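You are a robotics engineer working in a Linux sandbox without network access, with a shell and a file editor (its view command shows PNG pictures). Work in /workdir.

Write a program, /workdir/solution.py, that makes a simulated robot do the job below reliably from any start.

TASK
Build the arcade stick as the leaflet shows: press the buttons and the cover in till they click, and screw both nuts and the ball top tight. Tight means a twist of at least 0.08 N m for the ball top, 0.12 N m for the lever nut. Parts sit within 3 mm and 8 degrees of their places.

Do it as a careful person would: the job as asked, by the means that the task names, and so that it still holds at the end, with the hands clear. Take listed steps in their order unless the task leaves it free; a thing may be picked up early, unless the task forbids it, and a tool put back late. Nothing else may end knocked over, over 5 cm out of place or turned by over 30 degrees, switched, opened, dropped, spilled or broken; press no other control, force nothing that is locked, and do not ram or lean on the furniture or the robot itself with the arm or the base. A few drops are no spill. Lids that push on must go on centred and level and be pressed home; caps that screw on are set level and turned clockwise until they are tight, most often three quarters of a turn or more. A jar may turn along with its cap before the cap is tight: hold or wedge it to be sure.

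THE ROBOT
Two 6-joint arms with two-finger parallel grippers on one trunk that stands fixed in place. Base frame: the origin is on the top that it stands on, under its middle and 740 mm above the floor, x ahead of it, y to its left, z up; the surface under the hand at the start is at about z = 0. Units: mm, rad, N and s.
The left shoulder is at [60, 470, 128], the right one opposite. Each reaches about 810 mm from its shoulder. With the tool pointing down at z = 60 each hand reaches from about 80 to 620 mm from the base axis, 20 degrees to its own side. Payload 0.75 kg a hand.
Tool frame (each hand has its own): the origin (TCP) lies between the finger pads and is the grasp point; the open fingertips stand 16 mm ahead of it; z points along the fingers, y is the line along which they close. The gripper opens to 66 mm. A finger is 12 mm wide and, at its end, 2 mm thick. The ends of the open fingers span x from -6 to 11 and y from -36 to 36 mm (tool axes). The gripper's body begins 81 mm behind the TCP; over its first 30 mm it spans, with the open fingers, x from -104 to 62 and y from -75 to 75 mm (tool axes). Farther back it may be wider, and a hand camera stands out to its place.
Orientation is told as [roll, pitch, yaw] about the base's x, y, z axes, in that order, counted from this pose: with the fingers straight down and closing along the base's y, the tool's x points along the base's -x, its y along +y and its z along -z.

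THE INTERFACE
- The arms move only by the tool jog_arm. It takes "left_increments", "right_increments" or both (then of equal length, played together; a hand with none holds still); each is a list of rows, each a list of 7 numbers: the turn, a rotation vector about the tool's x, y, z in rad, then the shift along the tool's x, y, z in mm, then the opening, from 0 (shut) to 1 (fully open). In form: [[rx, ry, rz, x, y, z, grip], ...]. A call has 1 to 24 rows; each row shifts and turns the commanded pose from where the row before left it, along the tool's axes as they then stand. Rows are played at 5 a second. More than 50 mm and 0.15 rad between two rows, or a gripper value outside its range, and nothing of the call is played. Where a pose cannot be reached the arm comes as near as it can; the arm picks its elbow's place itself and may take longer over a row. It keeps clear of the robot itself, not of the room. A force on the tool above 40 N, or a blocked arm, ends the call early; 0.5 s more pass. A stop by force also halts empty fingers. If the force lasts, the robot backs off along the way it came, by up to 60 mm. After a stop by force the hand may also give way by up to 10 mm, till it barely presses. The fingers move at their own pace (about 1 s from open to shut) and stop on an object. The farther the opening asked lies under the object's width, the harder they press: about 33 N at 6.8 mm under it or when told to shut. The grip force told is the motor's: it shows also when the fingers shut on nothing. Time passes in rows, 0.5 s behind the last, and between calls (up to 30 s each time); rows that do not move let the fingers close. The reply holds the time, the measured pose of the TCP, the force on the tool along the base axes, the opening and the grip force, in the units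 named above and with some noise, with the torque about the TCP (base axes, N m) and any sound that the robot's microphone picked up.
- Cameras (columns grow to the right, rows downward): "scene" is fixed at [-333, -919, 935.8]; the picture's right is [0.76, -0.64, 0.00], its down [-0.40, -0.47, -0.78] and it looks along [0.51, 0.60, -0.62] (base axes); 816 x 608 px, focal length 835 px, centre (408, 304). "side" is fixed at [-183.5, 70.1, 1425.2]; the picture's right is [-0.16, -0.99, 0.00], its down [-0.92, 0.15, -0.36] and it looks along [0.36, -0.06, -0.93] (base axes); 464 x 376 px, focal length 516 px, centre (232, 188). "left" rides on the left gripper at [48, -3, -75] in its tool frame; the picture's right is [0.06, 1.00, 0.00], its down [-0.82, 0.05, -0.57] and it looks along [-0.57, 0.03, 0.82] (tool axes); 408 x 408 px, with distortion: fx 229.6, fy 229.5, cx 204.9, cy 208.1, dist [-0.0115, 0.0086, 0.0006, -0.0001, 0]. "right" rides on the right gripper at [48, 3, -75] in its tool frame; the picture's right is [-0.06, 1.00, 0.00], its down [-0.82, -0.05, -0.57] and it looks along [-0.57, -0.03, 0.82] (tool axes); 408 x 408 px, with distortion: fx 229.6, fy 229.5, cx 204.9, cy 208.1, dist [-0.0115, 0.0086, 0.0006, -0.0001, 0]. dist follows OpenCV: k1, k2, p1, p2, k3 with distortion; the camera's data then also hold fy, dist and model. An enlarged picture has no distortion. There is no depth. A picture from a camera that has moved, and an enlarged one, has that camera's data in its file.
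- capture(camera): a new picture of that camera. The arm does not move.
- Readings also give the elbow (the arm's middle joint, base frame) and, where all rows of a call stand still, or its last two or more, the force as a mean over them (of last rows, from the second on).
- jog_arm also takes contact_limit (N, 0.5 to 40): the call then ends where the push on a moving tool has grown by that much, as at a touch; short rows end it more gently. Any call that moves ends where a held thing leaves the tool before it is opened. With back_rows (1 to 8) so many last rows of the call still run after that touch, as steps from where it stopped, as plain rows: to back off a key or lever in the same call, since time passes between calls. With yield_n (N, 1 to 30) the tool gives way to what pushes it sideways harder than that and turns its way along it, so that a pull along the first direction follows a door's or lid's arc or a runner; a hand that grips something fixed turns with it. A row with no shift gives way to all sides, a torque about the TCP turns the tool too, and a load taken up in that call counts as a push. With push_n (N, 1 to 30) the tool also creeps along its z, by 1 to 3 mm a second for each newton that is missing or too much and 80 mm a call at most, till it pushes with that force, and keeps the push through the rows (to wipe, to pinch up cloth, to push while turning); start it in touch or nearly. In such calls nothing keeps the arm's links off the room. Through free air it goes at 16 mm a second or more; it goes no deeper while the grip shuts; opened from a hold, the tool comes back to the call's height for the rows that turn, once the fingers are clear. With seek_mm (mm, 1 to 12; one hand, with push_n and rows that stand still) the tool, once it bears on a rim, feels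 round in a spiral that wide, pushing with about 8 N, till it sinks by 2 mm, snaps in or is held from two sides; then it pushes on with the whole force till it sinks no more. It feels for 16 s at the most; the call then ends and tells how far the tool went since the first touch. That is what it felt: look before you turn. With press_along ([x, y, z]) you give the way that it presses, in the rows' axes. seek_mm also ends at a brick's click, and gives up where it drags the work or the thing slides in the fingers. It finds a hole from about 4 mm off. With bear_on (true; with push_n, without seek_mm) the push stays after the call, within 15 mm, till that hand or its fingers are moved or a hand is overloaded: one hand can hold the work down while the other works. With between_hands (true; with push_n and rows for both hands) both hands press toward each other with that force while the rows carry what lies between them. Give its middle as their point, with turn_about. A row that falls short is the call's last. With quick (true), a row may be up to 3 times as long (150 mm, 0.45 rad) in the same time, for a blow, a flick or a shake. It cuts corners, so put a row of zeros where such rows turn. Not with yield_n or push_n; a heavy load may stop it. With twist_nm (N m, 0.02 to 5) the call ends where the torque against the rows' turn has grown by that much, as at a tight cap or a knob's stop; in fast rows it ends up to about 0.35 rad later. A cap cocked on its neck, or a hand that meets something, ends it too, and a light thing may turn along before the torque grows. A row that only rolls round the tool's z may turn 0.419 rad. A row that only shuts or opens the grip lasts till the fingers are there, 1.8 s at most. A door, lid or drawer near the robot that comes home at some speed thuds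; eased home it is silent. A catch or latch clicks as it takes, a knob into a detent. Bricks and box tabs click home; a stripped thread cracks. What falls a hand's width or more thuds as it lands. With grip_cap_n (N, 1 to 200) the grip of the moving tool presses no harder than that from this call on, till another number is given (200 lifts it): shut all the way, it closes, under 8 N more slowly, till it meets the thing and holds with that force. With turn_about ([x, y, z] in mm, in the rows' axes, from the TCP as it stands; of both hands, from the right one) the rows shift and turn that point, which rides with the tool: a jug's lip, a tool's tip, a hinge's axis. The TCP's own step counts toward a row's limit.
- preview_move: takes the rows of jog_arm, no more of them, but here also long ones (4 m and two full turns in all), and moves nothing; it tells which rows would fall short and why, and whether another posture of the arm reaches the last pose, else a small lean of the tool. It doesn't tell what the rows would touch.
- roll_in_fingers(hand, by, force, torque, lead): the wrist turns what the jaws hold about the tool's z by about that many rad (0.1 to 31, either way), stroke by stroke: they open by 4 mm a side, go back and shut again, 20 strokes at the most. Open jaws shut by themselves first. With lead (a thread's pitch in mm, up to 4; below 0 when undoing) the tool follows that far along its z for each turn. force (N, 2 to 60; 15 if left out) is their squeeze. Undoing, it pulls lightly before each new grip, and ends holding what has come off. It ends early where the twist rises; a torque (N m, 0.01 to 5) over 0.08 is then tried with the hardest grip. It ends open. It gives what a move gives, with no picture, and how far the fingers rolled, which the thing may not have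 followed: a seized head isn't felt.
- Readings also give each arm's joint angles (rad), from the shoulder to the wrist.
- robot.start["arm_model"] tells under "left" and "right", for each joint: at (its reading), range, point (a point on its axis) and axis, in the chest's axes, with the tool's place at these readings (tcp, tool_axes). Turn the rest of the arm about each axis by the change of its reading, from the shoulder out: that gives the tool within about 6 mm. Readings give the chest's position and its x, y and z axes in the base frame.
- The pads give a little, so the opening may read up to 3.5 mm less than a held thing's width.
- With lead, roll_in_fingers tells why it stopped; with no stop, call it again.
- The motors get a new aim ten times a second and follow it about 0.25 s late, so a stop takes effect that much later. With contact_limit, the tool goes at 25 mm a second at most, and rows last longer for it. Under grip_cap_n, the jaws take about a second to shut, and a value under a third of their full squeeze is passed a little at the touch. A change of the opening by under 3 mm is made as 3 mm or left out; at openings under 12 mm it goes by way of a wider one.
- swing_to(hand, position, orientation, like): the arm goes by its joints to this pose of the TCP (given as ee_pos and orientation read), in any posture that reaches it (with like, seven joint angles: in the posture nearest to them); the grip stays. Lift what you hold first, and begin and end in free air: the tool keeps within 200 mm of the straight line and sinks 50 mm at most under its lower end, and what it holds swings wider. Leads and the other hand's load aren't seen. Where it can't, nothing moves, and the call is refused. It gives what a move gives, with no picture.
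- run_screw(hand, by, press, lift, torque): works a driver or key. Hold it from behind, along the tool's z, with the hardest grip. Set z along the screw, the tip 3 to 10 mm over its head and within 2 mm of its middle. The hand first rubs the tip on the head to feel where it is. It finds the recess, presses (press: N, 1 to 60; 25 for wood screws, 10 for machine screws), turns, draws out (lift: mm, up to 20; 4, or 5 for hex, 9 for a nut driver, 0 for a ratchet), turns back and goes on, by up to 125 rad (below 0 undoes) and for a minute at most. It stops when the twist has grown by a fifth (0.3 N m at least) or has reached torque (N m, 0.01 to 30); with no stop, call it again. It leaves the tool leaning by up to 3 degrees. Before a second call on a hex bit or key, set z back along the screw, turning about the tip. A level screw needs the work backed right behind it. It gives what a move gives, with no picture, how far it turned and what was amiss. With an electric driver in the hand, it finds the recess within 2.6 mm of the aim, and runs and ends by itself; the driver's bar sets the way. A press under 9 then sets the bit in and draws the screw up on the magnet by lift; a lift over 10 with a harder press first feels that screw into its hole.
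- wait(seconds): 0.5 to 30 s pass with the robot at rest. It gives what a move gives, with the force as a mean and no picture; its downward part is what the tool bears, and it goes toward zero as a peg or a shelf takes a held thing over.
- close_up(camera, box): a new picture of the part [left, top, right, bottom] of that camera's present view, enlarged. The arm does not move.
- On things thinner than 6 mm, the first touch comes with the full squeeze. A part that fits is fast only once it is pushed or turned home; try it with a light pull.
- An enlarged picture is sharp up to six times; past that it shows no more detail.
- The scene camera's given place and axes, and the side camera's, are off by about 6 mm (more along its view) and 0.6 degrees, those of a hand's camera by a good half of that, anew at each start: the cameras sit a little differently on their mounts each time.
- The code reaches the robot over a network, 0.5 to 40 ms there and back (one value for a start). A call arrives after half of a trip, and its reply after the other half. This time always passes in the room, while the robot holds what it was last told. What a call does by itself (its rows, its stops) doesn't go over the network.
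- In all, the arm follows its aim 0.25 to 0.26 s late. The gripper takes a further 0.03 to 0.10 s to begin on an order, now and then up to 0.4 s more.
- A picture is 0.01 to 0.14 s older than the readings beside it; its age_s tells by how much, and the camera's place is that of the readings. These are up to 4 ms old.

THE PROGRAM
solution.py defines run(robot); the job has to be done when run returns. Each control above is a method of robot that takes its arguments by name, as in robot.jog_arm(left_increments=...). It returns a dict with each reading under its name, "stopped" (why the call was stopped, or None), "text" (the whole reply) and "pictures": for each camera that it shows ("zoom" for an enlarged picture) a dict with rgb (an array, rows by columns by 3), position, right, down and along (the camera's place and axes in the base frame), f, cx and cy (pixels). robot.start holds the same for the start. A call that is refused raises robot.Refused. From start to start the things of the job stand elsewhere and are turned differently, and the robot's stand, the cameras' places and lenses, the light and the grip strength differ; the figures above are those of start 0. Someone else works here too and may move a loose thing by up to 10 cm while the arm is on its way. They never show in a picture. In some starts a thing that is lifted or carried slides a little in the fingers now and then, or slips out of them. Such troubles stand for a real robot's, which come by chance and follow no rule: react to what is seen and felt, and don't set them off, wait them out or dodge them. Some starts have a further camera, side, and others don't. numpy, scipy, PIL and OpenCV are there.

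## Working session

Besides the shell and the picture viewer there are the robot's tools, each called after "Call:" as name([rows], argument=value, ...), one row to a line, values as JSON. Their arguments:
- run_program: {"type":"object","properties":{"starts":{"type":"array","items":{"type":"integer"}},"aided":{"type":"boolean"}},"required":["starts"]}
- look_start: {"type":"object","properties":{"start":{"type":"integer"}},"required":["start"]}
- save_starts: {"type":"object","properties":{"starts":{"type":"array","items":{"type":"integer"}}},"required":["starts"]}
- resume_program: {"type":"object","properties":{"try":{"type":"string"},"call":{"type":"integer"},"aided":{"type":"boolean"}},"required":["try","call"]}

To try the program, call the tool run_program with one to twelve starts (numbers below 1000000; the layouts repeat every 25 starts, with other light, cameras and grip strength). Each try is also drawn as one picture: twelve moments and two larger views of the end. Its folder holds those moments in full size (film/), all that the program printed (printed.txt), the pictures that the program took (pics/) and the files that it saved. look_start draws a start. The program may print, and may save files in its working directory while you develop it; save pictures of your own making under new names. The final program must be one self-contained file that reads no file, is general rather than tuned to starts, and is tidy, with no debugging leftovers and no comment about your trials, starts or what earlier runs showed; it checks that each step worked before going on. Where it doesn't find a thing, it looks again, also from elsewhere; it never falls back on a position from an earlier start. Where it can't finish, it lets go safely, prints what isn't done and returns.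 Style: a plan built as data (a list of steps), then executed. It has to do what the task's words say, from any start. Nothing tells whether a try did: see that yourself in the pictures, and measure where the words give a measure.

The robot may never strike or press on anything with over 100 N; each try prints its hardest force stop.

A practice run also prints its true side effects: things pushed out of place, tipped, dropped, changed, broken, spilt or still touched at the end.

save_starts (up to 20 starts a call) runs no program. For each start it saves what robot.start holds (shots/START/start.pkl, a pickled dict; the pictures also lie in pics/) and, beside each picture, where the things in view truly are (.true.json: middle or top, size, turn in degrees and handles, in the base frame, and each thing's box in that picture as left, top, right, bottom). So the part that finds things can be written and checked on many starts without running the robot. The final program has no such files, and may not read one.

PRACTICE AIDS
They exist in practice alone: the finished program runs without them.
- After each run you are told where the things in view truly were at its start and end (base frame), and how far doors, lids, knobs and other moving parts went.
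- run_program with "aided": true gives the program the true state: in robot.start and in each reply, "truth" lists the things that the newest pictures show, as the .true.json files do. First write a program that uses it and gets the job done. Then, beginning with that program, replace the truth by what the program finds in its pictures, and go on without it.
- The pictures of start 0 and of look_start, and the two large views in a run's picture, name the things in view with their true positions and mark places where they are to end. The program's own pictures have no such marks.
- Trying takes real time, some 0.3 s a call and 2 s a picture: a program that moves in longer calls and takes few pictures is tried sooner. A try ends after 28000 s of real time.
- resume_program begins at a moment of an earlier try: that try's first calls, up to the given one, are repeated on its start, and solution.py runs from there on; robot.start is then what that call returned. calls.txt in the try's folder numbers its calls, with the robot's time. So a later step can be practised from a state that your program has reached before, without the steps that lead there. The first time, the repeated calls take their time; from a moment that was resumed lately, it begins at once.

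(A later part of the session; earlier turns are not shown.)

View /workdir/v/sc0.png

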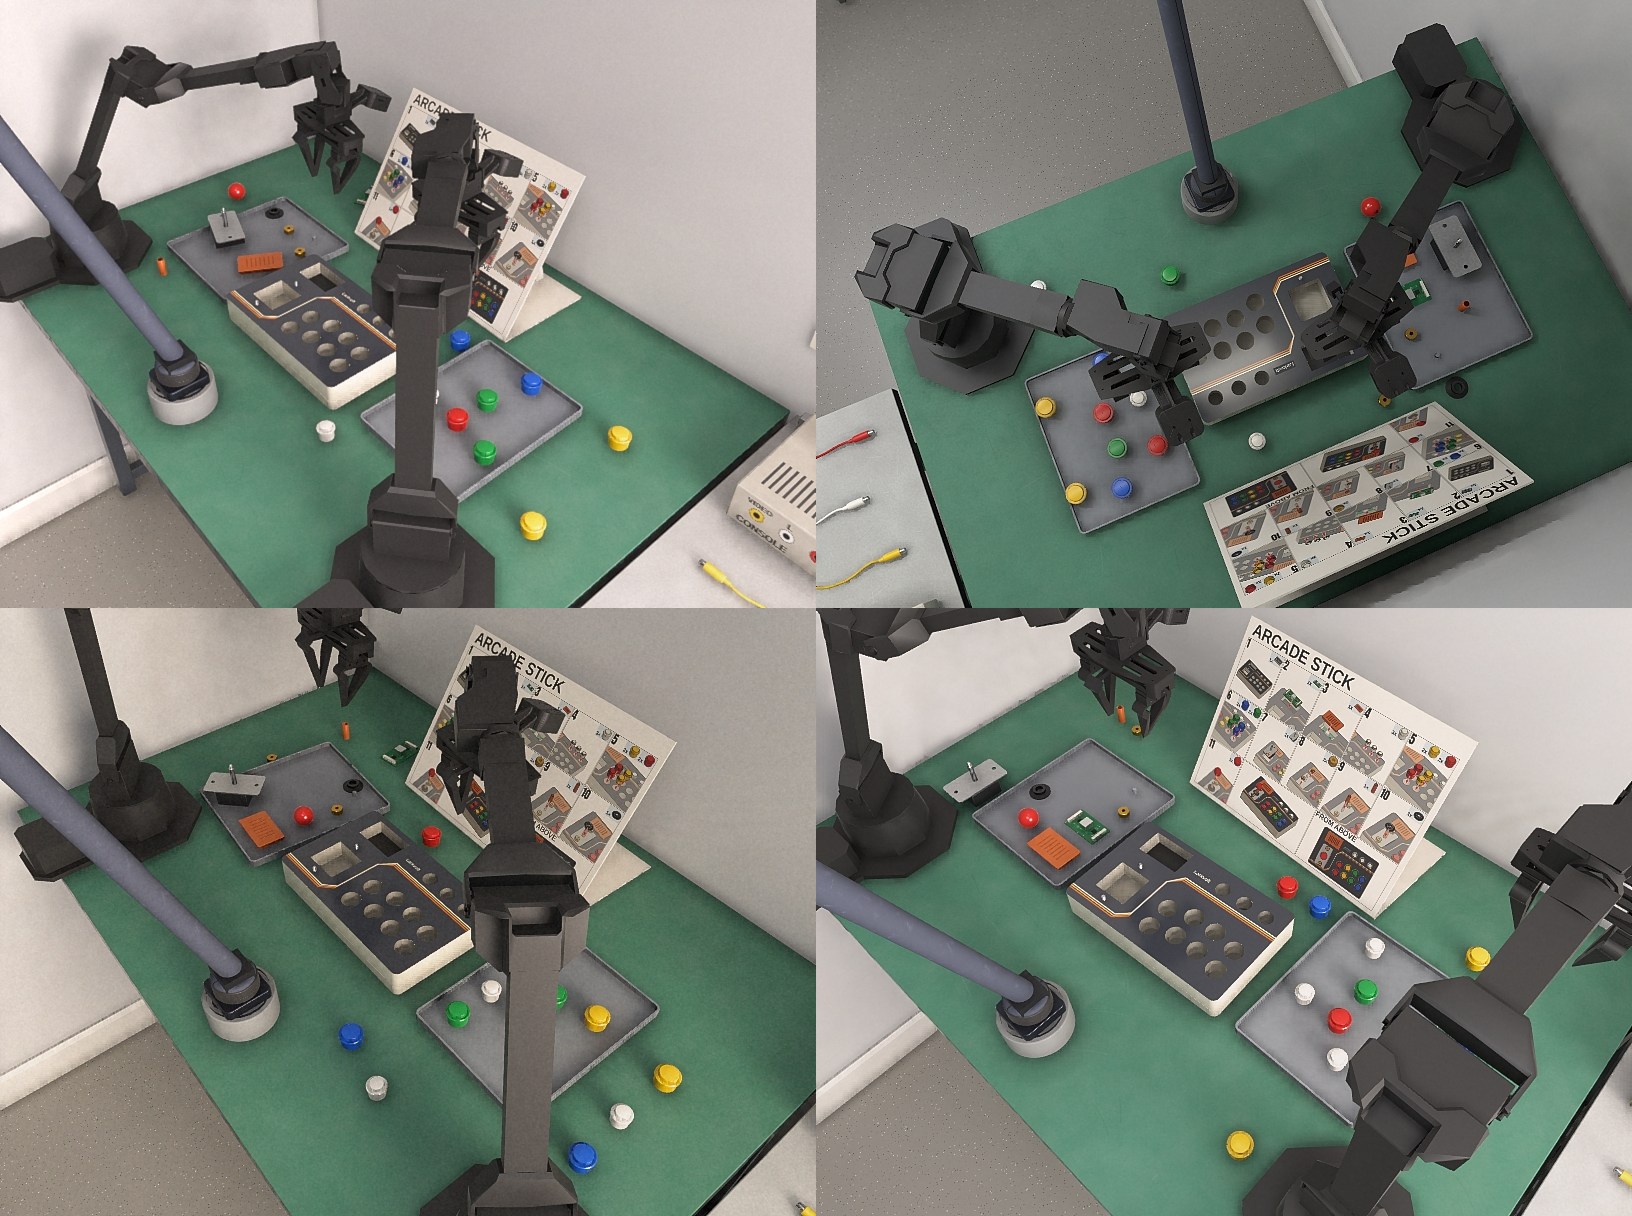

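View /workdir/v/sc1.png

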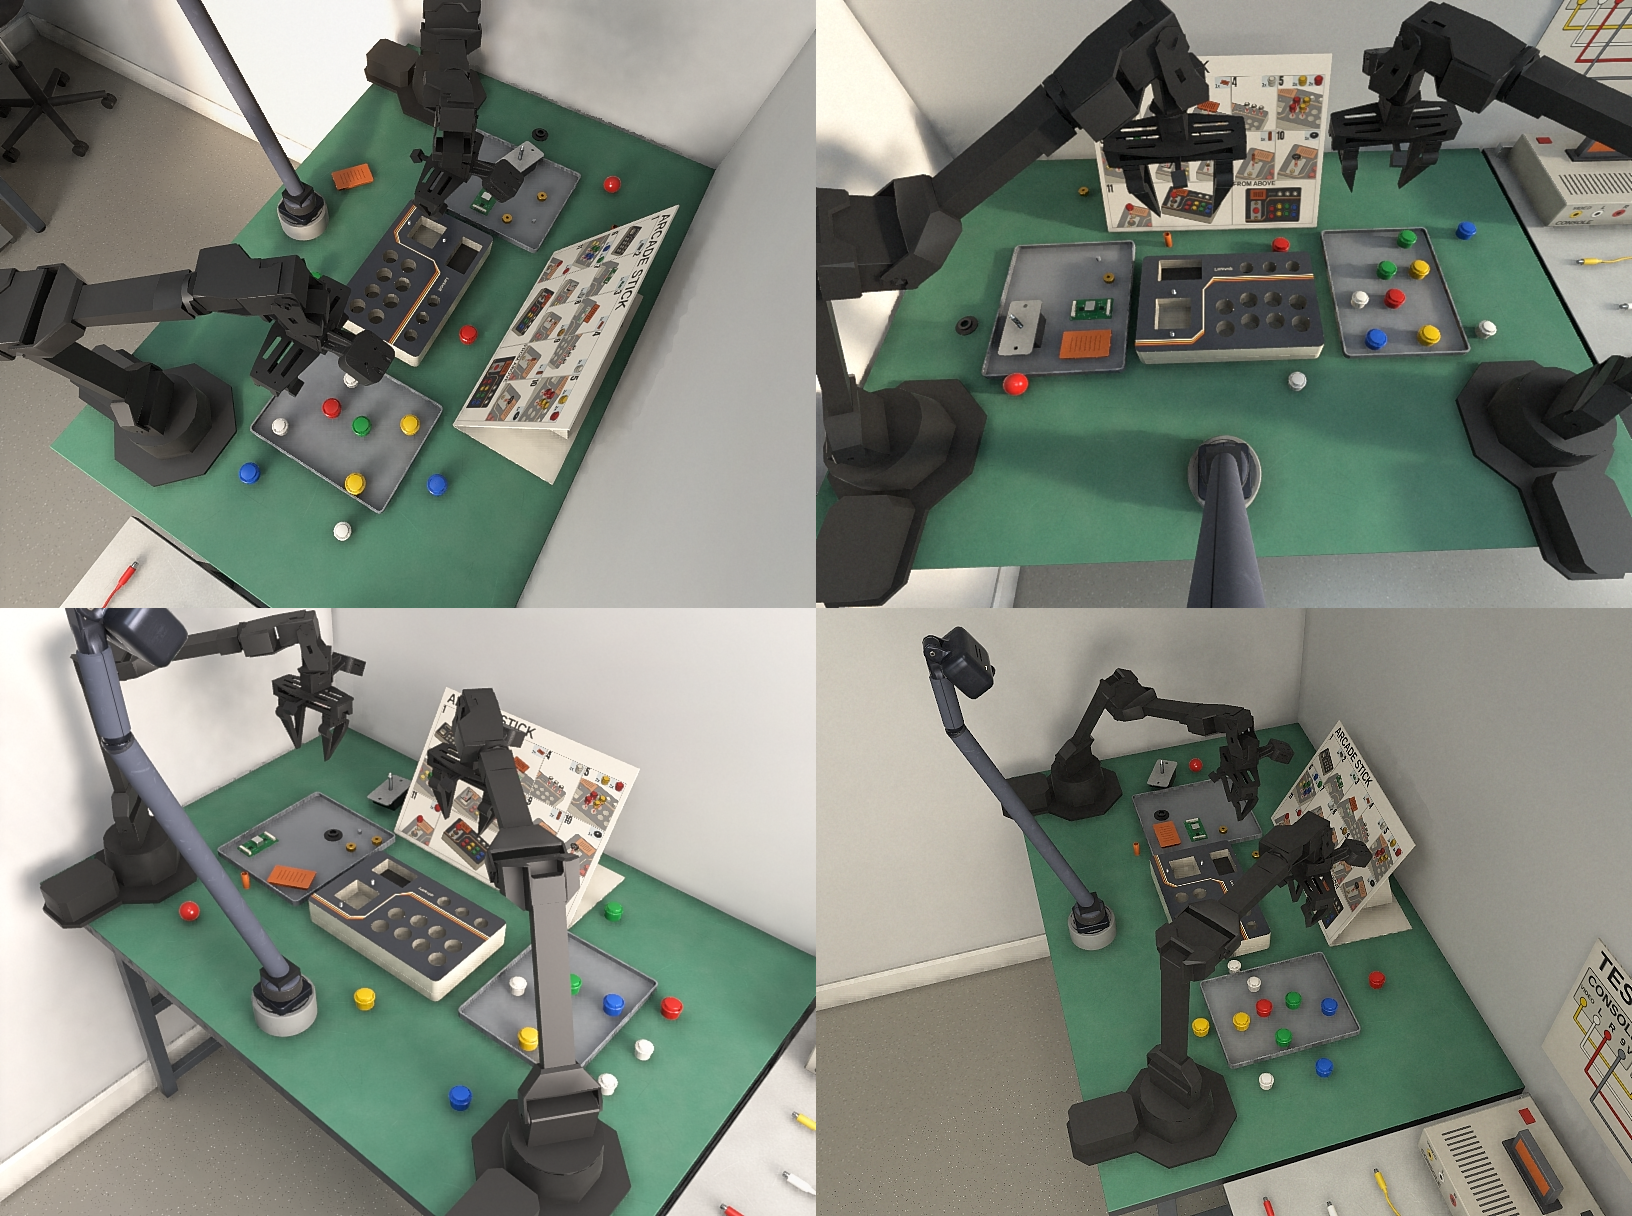

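```bash
cd /workdir; python3 -c "
import json,pickle,os
for i in range(27):
    t=json.load(open(f'shots/{i}/pics/000_scene.true.json'))['things']
    s=pickle.load(open(f'shots/{i}/start.pkl','rb'))
    print(i,list(s['pictures']),s['left_ee_pos'],s['right_ee_pos'],s['arm_model']['left']['point'][0],s['chest position'],s['pictures']['scene']['position'])
    print('   ',' '.join(f\"{x['name'].split()[0]}({x['centre'][0]:.0f},{x['centre'][1]:.0f},{x['centre'][2]:.0f}|{x['yaw']:.0f})\" for x in t))
"
```

```text
0 ['scene', 'right', 'left', 'side'] [346.0, 77.1, 229.4] [356.1, -219.5, 230.6] [60.0, 470.0, -48.0] [-0.0, 0.1, 127.8] [-333.  -919.   935.8]
    arcade(252,-15,29|-89) lever(278,341,39|-19) shaft(131,324,16|77) dust(397,357,9|13) encoder(589,285,7|24) large(284,-310,17|-90) large(424,29,13|-159) large(233,-511,13|-64) large(442,-487,13|-73) large(270,-382,17|-151) large(346,-310,17|-90) large(411,-180,13|-135) large(423,-329,17|91) small(124,-200,13|149) small(284,-248,17|-90) small(211,-312,17|-130)
1 ['scene', 'right', 'left', 'side'] [346.9, 72.6, 228.7] [292.1, -200.2, 283.1] [60.0, 470.0, -48.0] [0.1, -0.3, 128.1] [ 505.  -183.5 1400.9]
    arcade(275,-15,29|-90) lever(257,348,39|-90) shaft(356,318,20|54) dust(475,250,5|-165) encoder(301,242,11|-90) large(284,-310,17|-90) large(368,-248,17|134) large(238,-394,17|27) large(387,-397,17|-77) large(108,-120,13|88) large(346,-310,17|-90) large(206,-281,17|-27) large(408,-326,17|-172) small(41,-335,13|-17) small(284,-248,17|-90) small(425,-96,13|53)
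2 ['scene', 'right', 'left', 'side'] [345.4, 235.9, 263.9] [344.6, -84.5, 228.7] [60.0, 470.0, -48.0] [-0.2, 0.1, 127.9] [-186.1 -605.7  860.4]
    arcade(275,35,29|-90) lever(228,417,39|44) shaft(491,447,16|-24) dust(408,308,9|-7) encoder(540,335,7|8) large(284,-260,17|-90) large(427,105,13|-100) large(369,-437,13|17) large(365,-321,17|117) large(222,-198,17|-90) large(346,-260,17|-90) large(205,-442,13|-138) large(89,-134,13|-101) small(282,-436,13|-102) small(284,-198,17|-90) small(70,-217,13|93)
3 ['scene', 'right', 'left', 'side'] [329.6, 130.3, 276.5] [396.5, -470.6, 271.6] [60.0, 470.0, -48.0] [0.1, -0.0, 128.1] [-149.  -495.   904.9]
    arcade(260,-22,29|-87) lever(217,442,35|-90) shaft(521,398,16|-179) dust(288,358,9|95) encoder(290,232,11|-90) large(284,-310,17|-90) large(417,-106,13|114) large(63,-324,13|-21) large(506,-398,13|151) large(247,-466,13|43) large(346,-310,17|-90) large(381,-458,13|-21) large(422,-168,13|18) small(236,-343,17|-146) small(284,-248,17|-90) small(415,-276,17|89)
4 ['scene', 'right', 'left', 'side'] [288.8, 25.9, 228.5] [300.5, -327.4, 304.4] [60.0, 470.0, -48.0] [0.0, 0.0, 127.9] [ 558.5 -507.6 1005.6]
    arcade(275,-15,29|-90) lever(320,357,39|-18) shaft(564,297,16|68) dust(320,474,5|58) encoder(301,242,11|-90) large(284,-310,17|-90) large(420,-60,13|34) large(416,-265,17|-54) large(390,-396,17|-179) large(107,-114,13|-42) large(346,-310,17|-90) large(506,-327,13|133) large(230,-472,13|-149) small(227,-383,17|155) small(284,-248,17|-90) small(413,-467,13|-5)
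5 ['scene', 'right', 'left', 'side'] [287.0, 47.2, 270.2] [349.7, -228.0, 230.8] [60.0, 470.0, -48.0] [-0.0, -0.1, 128.0] [-89.2  -2.1 647.8]
    arcade(275,-15,29|-90) lever(242,334,39|-89) shaft(435,97,16|-161) dust(265,447,5|165) encoder(288,229,11|-89) large(284,-310,17|-90) large(412,-121,13|101) large(345,-370,17|-143) large(209,-349,17|130) large(418,-366,17|-76) large(346,-310,17|-90) large(205,-259,17|119) large(439,-491,13|125) small(137,-120,13|113) small(284,-248,17|-90) small(219,-452,13|115)
6 ['scene', 'right', 'left', 'side'] [287.5, 207.3, 278.4] [348.4, -64.9, 229.4] [60.0, 470.0, -48.0] [0.1, -0.0, 128.1] [-525.4 -733.9 1031.2]
    arcade(269,-15,29|-89) lever(542,278,35|99) shaft(156,287,16|171) dust(372,276,9|135) encoder(250,364,11|179) large(284,-310,17|-90) large(414,-456,13|3) large(207,-326,17|-59) large(98,-81,13|-150) large(549,-265,13|70) large(346,-310,17|-90) large(354,-385,17|-22) large(55,-316,13|-160) small(219,-460,13|-159) small(284,-248,17|-90) small(311,-466,13|26)
7 ['scene', 'right', 'left', 'side'] [349.4, 58.8, 228.4] [372.5, -256.0, 231.0] [60.0, 470.0, -48.0] [0.0, -0.0, 128.0] [  -82.5 -1210.9  1395.3]
    arcade(258,-8,29|-90) lever(273,449,35|149) shaft(147,210,16|-40) dust(236,319,9|-70) encoder(301,242,11|-90) large(284,-310,17|-90) large(529,-310,13|-150) large(231,-327,17|130) large(152,-313,13|-3) large(297,-387,17|-158) large(346,-310,17|-90) large(409,-346,17|-21) large(348,-470,13|137) small(235,-465,13|175) small(284,-248,17|-90) small(260,-192,13|-92)
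8 ['scene', 'right', 'left', 'side'] [338.8, 103.3, 229.3] [296.7, -193.7, 291.4] [60.0, 470.0, -48.0] [-0.0, 0.1, 128.0] [-405.1 -959.5 1364.7]
    arcade(275,-15,29|-90) lever(256,363,39|66) shaft(155,129,16|144) dust(559,264,5|-99) encoder(364,291,11|-58) large(284,-310,17|-90) large(423,41,13|85) large(120,-296,13|50) large(524,-326,13|153) large(430,-281,17|-168) large(346,-310,17|-90) large(421,-389,17|-32) large(254,-359,17|-16) small(149,-199,13|-162) small(284,-248,17|-90) small(220,-436,13|-90)
9 ['scene', 'right', 'left', 'side'] [330.4, 128.4, 229.9] [344.1, -84.4, 228.6] [60.0, 470.0, -48.0] [0.3, -0.1, 128.0] [-301.9 -667.7  835.4]
    arcade(271,-4,29|-90) lever(257,348,39|-90) shaft(437,256,20|-36) dust(624,288,5|-1) encoder(27,212,7|53) large(284,-310,17|-90) large(497,-342,13|107) large(373,-483,13|125) large(413,56,13|118) large(422,-331,17|19) large(346,-310,17|-90) large(318,-356,17|-92) large(415,-390,17|-177) small(104,-126,13|-1) small(284,-248,17|-90) small(421,-138,13|-122)
10 ['scene', 'right', 'left', 'side'] [287.4, 208.3, 316.8] [286.8, -45.4, 271.2] [60.0, 470.0, -48.0] [-0.2, -0.1, 127.9] [ -29.5 -770.5 1188.6]
    arcade(260,29,29|-86) lever(245,409,39|-98) shaft(435,378,20|132) dust(492,421,5|-177) encoder(322,538,7|59) large(284,-260,17|-90) large(404,-328,17|-54) large(178,-421,13|-168) large(279,-415,13|3) large(427,-29,13|-80) large(346,-260,17|-90) large(432,-245,17|99) large(415,-108,13|-116) small(166,-272,13|135) small(284,-198,17|-90) small(504,-195,13|3)
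11 ['scene', 'right', 'left', 'side'] [319.1, 154.2, 266.9] [329.5, -130.2, 229.6] [60.0, 470.0, -48.0] [-0.1, 0.0, 128.1] [-397.6 -979.9  893.3]
    arcade(275,35,29|-90) lever(232,393,39|169) shaft(515,292,16|86) dust(145,342,5|90) encoder(272,278,11|-34) large(284,-260,17|-90) large(487,-242,13|22) large(396,-418,13|-115) large(409,-305,17|45) large(138,-50,13|70) large(346,-260,17|-90) large(480,-308,13|-84) large(57,-248,13|-9) small(416,-54,13|-81) small(284,-198,17|-90) small(268,-306,17|-1)
12 ['scene', 'right', 'left', 'side'] [339.1, 103.3, 258.3] [297.2, -192.9, 281.7] [60.0, 470.0, -48.0] [-0.1, 0.0, 127.9] [  531.1 -1005.1   906.1]
    arcade(290,-26,29|-91) lever(374,452,35|171) shaft(43,243,16|82) dust(436,41,5|-3) encoder(305,219,11|96) large(277,-305,17|-93) large(347,-226,17|-90) large(400,-318,17|162) large(422,-377,17|-136) large(555,-306,13|98) large(339,-308,17|-93) large(463,-285,13|-93) large(236,-354,17|114) small(128,-89,13|83) small(280,-243,17|-93) small(352,-398,17|42)
13 ['scene', 'right', 'left', 'side'] [348.5, 64.4, 228.5] [319.5, -152.9, 283.2] [60.0, 470.0, -48.0] [0.0, -0.1, 128.0] [-138.6 -832.3 1178.5]
    arcade(275,-15,29|-90) lever(249,333,39|-91) shaft(401,74,16|143) dust(401,283,9|14) encoder(292,226,11|-91) large(284,-310,17|-90) large(211,-459,13|41) large(409,-71,13|-88) large(346,-248,17|-90) large(424,-368,17|-74) large(346,-310,17|-90) large(552,-292,13|-11) large(207,-390,17|-1) small(76,-118,13|-33) small(284,-248,17|-90) small(497,-300,13|107)
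14 ['scene', 'right', 'left', 'side'] [281.8, 69.2, 270.5] [360.6, -212.2, 230.7] [60.0, 470.0, -48.0] [-0.2, 0.2, 128.0] [-186.8 -956.3  974.3]
    arcade(252,1,29|-94) lever(217,354,39|-171) shaft(484,368,16|-73) dust(314,196,9|-168) encoder(566,296,7|-142) large(284,-310,17|-90) large(426,-317,17|60) large(98,-291,13|-37) large(503,-345,13|-144) large(209,-322,17|82) large(346,-310,17|-90) large(156,-313,13|-1) large(272,-453,13|145) small(89,-135,13|156) small(284,-248,17|-90) small(422,-138,13|31)
15 ['scene', 'right', 'left', 'side'] [276.2, 222.7, 302.1] [286.5, -45.2, 267.6] [60.0, 470.0, -48.0] [0.0, 0.0, 128.2] [-282.   455.5  782.8]
    arcade(276,-25,29|-92) lever(208,341,39|102) shaft(411,32,16|-91) dust(576,255,5|58) encoder(275,249,11|-90) large(284,-310,17|-90) large(212,-235,17|-121) large(465,-452,13|162) large(420,-65,13|11) large(224,-479,13|-89) large(346,-310,17|-90) large(333,-384,17|80) large(131,-71,13|1) small(281,-491,13|-37) small(284,-248,17|-90) small(534,-308,13|89)
16 ['scene', 'right', 'left', 'side'] [336.6, 110.0, 229.9] [316.9, -158.0, 230.4] [60.0, 470.0, -48.0] [-0.2, 0.1, 128.1] [-226.3 -921.7  992. ]
    arcade(285,-12,29|-88) lever(257,348,39|-90) shaft(558,213,16|152) dust(234,442,5|-145) encoder(301,242,11|-90) large(284,-310,17|-90) large(231,-392,17|-58) large(216,-268,17|-43) large(499,-280,13|-76) large(330,-467,13|-96) large(346,-310,17|-90) large(415,-387,17|103) large(420,-232,17|-84) small(267,-482,13|-139) small(284,-248,17|-90) small(416,-290,17|-93)
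17 ['scene', 'right', 'left', 'side'] [289.2, 27.8, 265.7] [292.0, -200.8, 296.0] [60.0, 470.0, -48.0] [-0.0, 0.1, 128.1] [ 328.1 -860.2  708. ]
    arcade(265,-10,29|-88) lever(257,348,39|-90) shaft(490,226,16|-6) dust(122,207,5|-177) encoder(415,103,7|-99) large(284,-310,17|-90) large(245,-490,13|0) large(198,-394,17|-33) large(269,-370,17|-118) large(344,-381,17|83) large(346,-310,17|-90) large(86,-142,13|-34) large(424,-397,17|135) small(350,-267,17|-91) small(284,-248,17|-90) small(414,-125,13|112)
18 ['scene', 'right', 'left', 'side'] [316.8, 158.8, 251.6] [332.8, -122.8, 230.2] [60.0, 470.0, -48.0] [-0.0, 0.1, 128.1] [ -684.4 -1144.7  1128. ]
    arcade(271,-29,29|-94) lever(283,450,35|-43) shaft(409,-66,16|-100) dust(504,251,5|-137) encoder(404,335,11|-88) large(284,-310,17|-90) large(410,-328,17|83) large(222,-496,13|-18) large(273,-388,17|-118) large(222,-248,17|-90) large(346,-310,17|-90) large(405,-440,13|113) large(118,-163,13|152) small(558,-271,13|-78) small(284,-248,17|-90) small(67,-257,13|-107)
19 ['scene', 'right', 'left', 'side'] [312.7, 167.4, 230.7] [329.3, -130.4, 229.8] [60.0, 470.0, -48.0] [0.2, -0.1, 128.0] [ 396.1 -737.5 1268.1]
    arcade(266,4,29|-88) lever(257,348,39|-90) shaft(132,198,16|152) dust(32,228,5|-128) encoder(253,471,7|-136) large(284,-310,17|-90) large(428,-76,13|-153) large(71,-109,13|164) large(417,-176,13|119) large(279,-453,13|-39) large(346,-310,17|-90) large(232,-323,17|132) large(388,-378,17|-5) small(131,-299,13|-141) small(284,-248,17|-90) small(490,-393,13|35)
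20 ['scene', 'right', 'left', 'side'] [344.9, 81.3, 229.5] [309.8, -170.5, 252.9] [60.0, 470.0, -48.0] [-0.0, -0.1, 128.1] [ 199.  -865.1  669.2]
    arcade(288,-20,29|-90) lever(257,348,39|-90) shaft(368,342,20|-174) dust(197,466,5|-176) encoder(301,242,11|-90) large(284,-310,17|-90) large(360,-453,13|-130) large(488,-302,13|77) large(371,-224,17|123) large(238,-483,13|-124) large(346,-310,17|-90) large(207,-341,17|13) large(323,-390,17|-120) small(95,-87,13|-59) small(284,-248,17|-90) small(439,-169,13|-34)
21 ['scene', 'right', 'left', 'side'] [339.1, 102.3, 229.2] [356.0, -218.9, 230.7] [60.0, 470.0, -48.0] [0.1, 0.1, 127.9] [ 188.8 -759.6 1240.5]
    arcade(269,-30,29|-89) lever(222,337,39|-101) shaft(236,151,16|-68) dust(534,250,5|-7) encoder(599,334,7|-121) large(284,-310,17|-90) large(413,-223,17|87) large(200,-396,17|-142) large(491,-263,13|30) large(409,-63,13|110) large(346,-310,17|-90) large(406,-276,17|-86) large(376,-461,13|155) small(303,-397,17|-155) small(284,-248,17|-90) small(510,-373,13|96)
22 ['scene', 'right', 'left', 'side'] [317.6, 156.9, 230.5] [338.0, -106.1, 251.6] [60.0, 470.0, -48.0] [-0.0, 0.1, 128.0] [-393.  -802.5 1065.8]
    arcade(274,-26,29|-88) lever(257,348,39|-90) shaft(385,359,20|165) dust(543,297,5|-122) encoder(301,242,11|-90) large(284,-310,17|-90) large(501,-300,13|170) large(20,-278,13|153) large(134,-107,13|99) large(210,-383,17|79) large(346,-310,17|-90) large(279,-496,13|17) large(429,-256,17|-167) small(429,-115,13|43) small(284,-248,17|-90) small(126,-337,13|125)
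23 ['scene', 'right', 'left', 'side'] [314.9, 162.0, 230.9] [333.3, -119.9, 230.5] [60.0, 470.0, -48.0] [0.1, 0.1, 128.2] [-291.7 -997.1  890.1]
    arcade(275,-15,29|-90) lever(340,469,35|173) shaft(212,454,16|140) dust(341,350,9|49) encoder(301,242,11|-90) large(284,-310,17|-90) large(320,-502,13|108) large(338,-237,17|39) large(412,-69,13|-137) large(231,-473,13|-145) large(346,-310,17|-90) large(496,-336,13|70) large(246,-373,17|147) small(421,-300,17|-144) small(284,-248,17|-90) small(492,-280,13|37)
24 ['scene', 'right', 'left', 'side'] [316.7, 159.1, 261.2] [323.7, -143.6, 230.0] [60.0, 470.0, -48.0] [-0.1, -0.0, 128.2] [  553.6 -1074.7   927.7]
    arcade(245,-9,29|-96) lever(25,299,35|-21) shaft(413,193,20|24) dust(396,478,5|-22) encoder(243,231,11|158) large(278,-308,17|-89) large(407,29,13|-74) large(203,-242,17|-30) large(397,-106,13|-114) large(418,-233,17|-8) large(340,-307,17|-89) large(284,-360,17|-53) large(562,-291,13|-84) small(344,-359,17|-65) small(277,-246,17|-89) small(318,-479,13|142)
25 ['scene', 'right', 'left', 'side'] [338.1, 105.5, 229.6] [360.8, -210.9, 230.8] [60.0, 470.0, -48.0] [-0.0, 0.1, 128.2] [ -365.2 -1019.9  1435.5]
    arcade(252,-15,29|-89) lever(278,341,39|-19) shaft(130,324,16|77) dust(397,357,9|13) encoder(589,286,7|24) large(284,-310,17|-90) large(424,29,13|-159) large(233,-511,13|-64) large(442,-487,13|-73) large(270,-382,17|-151) large(346,-310,17|-90) large(411,-180,13|-135) large(423,-329,17|91) small(124,-200,13|149) small(284,-248,17|-90) small(211,-312,17|-130)
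26 ['scene', 'right', 'left', 'side'] [344.5, 84.4, 229.3] [314.3, -161.8, 230.0] [60.0, 470.0, -48.0] [-0.3, -0.0, 128.0] [-229.7 -852.2  980.1]
    arcade(275,-15,29|-90) lever(257,348,39|-90) shaft(356,318,20|54) dust(475,250,5|-165) encoder(301,242,11|-90) large(284,-310,17|-90) large(368,-248,17|134) large(238,-394,17|27) large(387,-397,17|-77) large(108,-120,13|88) large(346,-310,17|-90) large(206,-281,17|-27) large(408,-326,17|-172) small(41,-335,13|-17) small(284,-248,17|-90) small(425,-96,13|53)
```

```bash
cd /workdir; cat > solution.py <<'EOF'
import numpy as np, time
def run(robot):
    print([m for m in dir(robot) if not m.startswith('_')])
    print(robot.start.keys())
    print(robot.start.get('truth'))
    for box in ([370,0,670,310],[400,10,540,150],[510,50,670,200],[370,90,520,240],[490,150,650,310],[490,210,600,310]):
        r=robot.close_up(camera='scene',box=box)
        print(r['text'], {k:v for k,v in r['pictures']['zoom'].items() if k!='rgb'}, r['pictures']['zoom']['rgb'].shape)
    for box in ([240,200,490,420],[120,120,370,290],[240,210,370,330],[125,140,205,200],[200,165,330,275],[280,90,340,140],[460,260,530,320]):
        r=robot.close_up(camera='scene',box=box)
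        print(r['pictures']['zoom']['rgb'].shape)
EOF
```

```text
(no output)
```

Call:
run_program(starts=[3], aided=true)

```text
start 3: the program ran to its end; ended at 1 s after 13 calls; force stops 0; side effects: none; picture: runs/003_start3/film.png
truly, at the start (base frame, mm): arcade stick case middle [260.0, -22.0, 29.0], turned -87.0 degrees; lever unit middle [217.0, 442.0, 35.0], turned -90.0 degrees; shaft sleeve middle [521.0, 398.0, 16.0], turned -179.0 degrees; dust disc middle [288.0, 358.0, 9.0], turned 95.0 degrees; encoder board middle [290.0, 232.0, 11.0], turned -90.0 degrees; large push button middle [284.0, -310.0, 17.0], turned -90.0 degrees; large push button middle [417.0, -106.0, 13.0], turned 114.0 degrees; large push button middle [63.0, -324.0, 13.0], turned -21.0 degrees; large push button middle [506.0, -398.0, 13.0], turned 151.0 degrees; large push button middle [247.0, -466.0, 13.0], turned 43.0 degrees; large push button middle [346.0, -310.0, 17.0], turned -90.0 degrees; large push button middle [381.0, -458.0, 13.0], turned -21.0 degrees; large push button middle [422.0, -168.0, 13.0], turned 18.0 degrees; small push button middle [236.0, -343.0, 17.0], turned -146.0 degrees; small push button middle [284.0, -248.0, 17.0], turned -90.0 degrees; small push button middle [415.0, -276.0, 17.0], turned 89.0 degrees
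truly, at the end (base frame, mm): arcade stick case middle [260.0, -22.0, 29.0], turned -87.0 degrees; lever unit middle [217.0, 442.0, 35.0], turned -90.0 degrees; shaft sleeve middle [521.0, 398.0, 16.0], turned -179.0 degrees; dust disc middle [288.0, 358.0, 9.0], turned 95.0 degrees; encoder board middle [290.0, 232.0, 11.0], turned -90.0 degrees; large push button middle [284.0, -310.0, 17.0], turned -90.0 degrees; large push button middle [417.0, -106.0, 13.0], turned 114.0 degrees; large push button middle [63.0, -324.0, 13.0], turned -21.0 degrees; large push button middle [506.0, -398.0, 13.0], turned 151.0 degrees; large push button middle [247.0, -466.0, 13.0], turned 43.0 degrees; large push button middle [346.0, -310.0, 17.0], turned -90.0 degrees; large push button middle [381.0, -458.0, 13.0], turned -21.0 degrees; large push button middle [422.0, -168.0, 13.0], turned 18.0 degrees; small push button middle [236.0, -343.0, 17.0], turned -146.0 degrees; small push button middle [284.0, -248.0, 17.0], turned -90.0 degrees; small push button middle [415.0, -276.0, 17.0], turned 89.0 degrees
yaw': -21.0, 'tilt': 0, 'foot_top_z': [0.0, 26.0]}, {'name': 'large push button', 'centre': [422.0, -168.0, 13.0], 'size': [33.0, 33.0, 26.0], 'yaw': 18.0, 'tilt': 0, 'foot_top_z': [0.0, 26.0]}, {'name': 'small push button', 'centre': [236.0, -343.0, 17.0], 'size': [27.0, 27.0, 26.0], 'yaw': -146.0, 'tilt': 0, 'foot_top_z': [4.0, 30.0]}, {'name': 'small push button', 'centre': [284.0, -248.0, 17.0], 'size': [27.0, 27.0, 26.0], 'yaw': -90.0, 'tilt': 0, 'foot_top_z': [4.0, 30.0]}, {'name': 'small push button', 'centre': [415.0, -276.0, 17.0], 'size': [27.0, 27.0, 26.0], 'yaw': 89.0, 'tilt': 0, 'foot_top_z': [4.0, 30.0]}]
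1.96 times; it has an f, cx and cy of its own {'position': array([-149. , -495. ,  904.9]), 'right': array([ 0.6738, -0.7389,  0.    ]), 'down': array([-0.6045, -0.5512, -0.575 ]), 'along': array([ 0.4249,  0.3875, -0.8181]), 'f': 1371.4, 'cx': 188.3, 'cy': 596.2, 'age_s': 0.056} (608, 816, 3)
4.34 times; it has an f, cx and cy of its own {'position': array([-149. , -495. ,  904.9]), 'right': array([ 0.6738, -0.7389,  0.    ]), 'down': array([-0.6045, -0.5512, -0.575 ]), 'along': array([ 0.4249,  0.3875, -0.8181]), 'f': 3036.8, 'cx': 138.7, 'cy': 1276.8, 'age_s': 0.106} (608, 816, 3)
4.05 times; it has an f, cx and cy of its own {'position': array([-149. , -495. ,  904.9]), 'right': array([ 0.6738, -0.7389,  0.    ]), 'down': array([-0.6045, -0.5512, -0.575 ]), 'along': array([ 0.4249,  0.3875, -0.8181]), 'f': 2834.3, 'cx': -329.7, 'cy': 1029.5, 'age_s': 0.069} (608, 816, 3)
4.05 times; it has an f, cx and cy of its own {'position': array([-149. , -495. ,  904.9]), 'right': array([ 0.6738, -0.7389,  0.    ]), 'down': array([-0.6045, -0.5512, -0.575 ]), 'along': array([ 0.4249,  0.3875, -0.8181]), 'f': 2834.3, 'cx': 258.0, 'cy': 867.4, 'age_s': 0.053} (608, 816, 3)
3.80 times; it has an f, cx and cy of its own {'position': array([-149. , -495. ,  904.9]), 'right': array([ 0.6738, -0.7389,  0.    ]), 'down': array([-0.6045, -0.5512, -0.575 ]), 'along': array([ 0.4249,  0.3875, -0.8181]), 'f': 2657.2, 'cx': -207.6, 'cy': 585.2, 'age_s': 0.103} (608, 816, 3)
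6.08 times; it has an f, cx and cy of its own {'position': array([-149. , -495. ,  904.9]), 'right': array([ 0.6738, -0.7389,  0.    ]), 'down': array([-0.6045, -0.5512, -0.575 ]), 'along': array([ 0.4249,  0.3875, -0.8181]), 'f': 4251.5, 'cx': -425.0, 'cy': 571.5, 'age_s': 0.076} (608, 816, 3)
(608, 816, 3)
(608, 816, 3)
(608, 816, 3)
(608, 816, 3)
(608, 816, 3)
(608, 816, 3)
(608, 816, 3)
```

```bash
cd /workdir; ls -R runs/003_start3 | head -60; head -c 900 runs/003_start3/printed.txt; cat runs/003_start3/calls.txt
```

```text
runs/003_start3:
calls.txt
film
film.png
pics
printed.txt
solution.py

runs/003_start3/film:
00_0s.png
01_0s.png
02_0s.png
03_0s.png
04_0s.png
05_0s.png
06_1s.png
07_1s.png
08_1s.png
09_1s.png
10_1s.png
11_1s.png

runs/003_start3/pics:
000_left.json
000_left.png
000_right.json
000_right.png
000_scene.json
000_scene.png
000_side.json
000_side.png
001_zoom.json
001_zoom.png
002_zoom.json
002_zoom.png
003_zoom.json
003_zoom.png
004_zoom.json
004_zoom.png
005_zoom.json
005_zoom.png
006_zoom.json
006_zoom.png
007_zoom.json
007_zoom.png
008_zoom.json
008_zoom.png
009_zoom.json
009_zoom.png
010_zoom.json
010_zoom.png
011_zoom.json
011_zoom.png
012_zoom.json
012_zoom.png
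013_zoom.json
013_zoom.png
['Refused', 'start']
dict_keys(['stopped', 'text', 'clock', 'left_ee_pos', 'left_orientation', 'left_force', 'left_wrist_torque', 'left_width', 'left_finger_force', 'left_joint angles', 'left_elbow', 'right_ee_pos', 'right_orientation', 'right_force', 'right_wrist_torque', 'right_width', 'right_finger_force', 'right_joint angles', 'right_elbow', 'chest position', 'chest axes', 'truth', 'pictures', 'arm_model'])
[{'name': 'arcade stick case', 'centre': [260.0, -22.0, 29.0], 'size': [300.0, 190.0, 58.0], 'yaw': -87.0, 'tilt': 0, 'foot_top_z': [0.0, 58.0]}, {'name': 'lever unit', 'centre': [217.0, 442.0, 35.0], 'size': [56.0, 102.0, 69.0], 'yaw': -90.0, 'tilt': 0, 'foot_top_z': [0.0, 70.0]}, {'name': 'shaft sleeve', 'centre': [521.0, 398.0, 16.0], 'size': [12.0, 12.0, 32.0], 'yaw': -179.0, 'tilt': 0, 'foot_top_z': [0.0, 32.0]}, {'name': 'dust disc', 'centre': [288.0, 358.0, 9.0], 'size': [31 0.1 s close_up
2 0.1 s close_up
3 0.1 s close_up
4 0.2 s close_up
5 0.2 s close_up
6 0.3 s close_up
7 0.3 s close_up
8 0.4 s close_up
9 0.4 s close_up
10 0.5 s close_up
11 0.5 s close_up
12 0.6 s close_up
13 0.6 s close_up
```

```bash
cd /workdir; cat > dev/mont.py <<'EOF'
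import sys,cv2,numpy as np
def mont(files,out,cols=2,w=None,label=True):
    ims=[cv2.imread(f) if isinstance(f,str) else f for f in files]
    if w is None: w=ims[0].shape[1]
    ims2=[]
    for f,i in zip(files,ims):
        s=w/i.shape[1]
        i=cv2.resize(i,None,fx=s,fy=s,interpolation=cv2.INTER_AREA if s<1 else cv2.INTER_CUBIC) if s!=1 else i.copy()
        if label and isinstance(f,str): cv2.putText(i,f.split('/')[-1][:-4],(3,13),0,0.45,(255,0,255),1)
        ims2.append(i)
    h=max(i.shape[0] for i in ims2)
    rows=(len(ims2)+cols-1)//cols
    M=np.zeros((rows*h,cols*w,3),np.uint8)
    for k,i in enumerate(ims2):
        M[k//cols*h:k//cols*h+i.shape[0],k%cols*w:k%cols*w+min(w,i.shape[1])]=i[:,:w]
    cv2.imwrite(out,M)
if __name__=='__main__':
    mont(sys.argv[4:],sys.argv[1],int(sys.argv[2]),int(sys.argv[3]))
EOF
P=runs/003_start3/pics; python3 dev/mont.py v/a.png 2 816 $P/00{2,3,4,5}_zoom.png;  python3 dev/mont.py v/b.png 2 816 $P/00{6,7,8,9}_zoom.png; python3 dev/mont.py v/c.png 2 816 $P/01{0,1,2,3}_zoom.png
```

```text
(no output)
```

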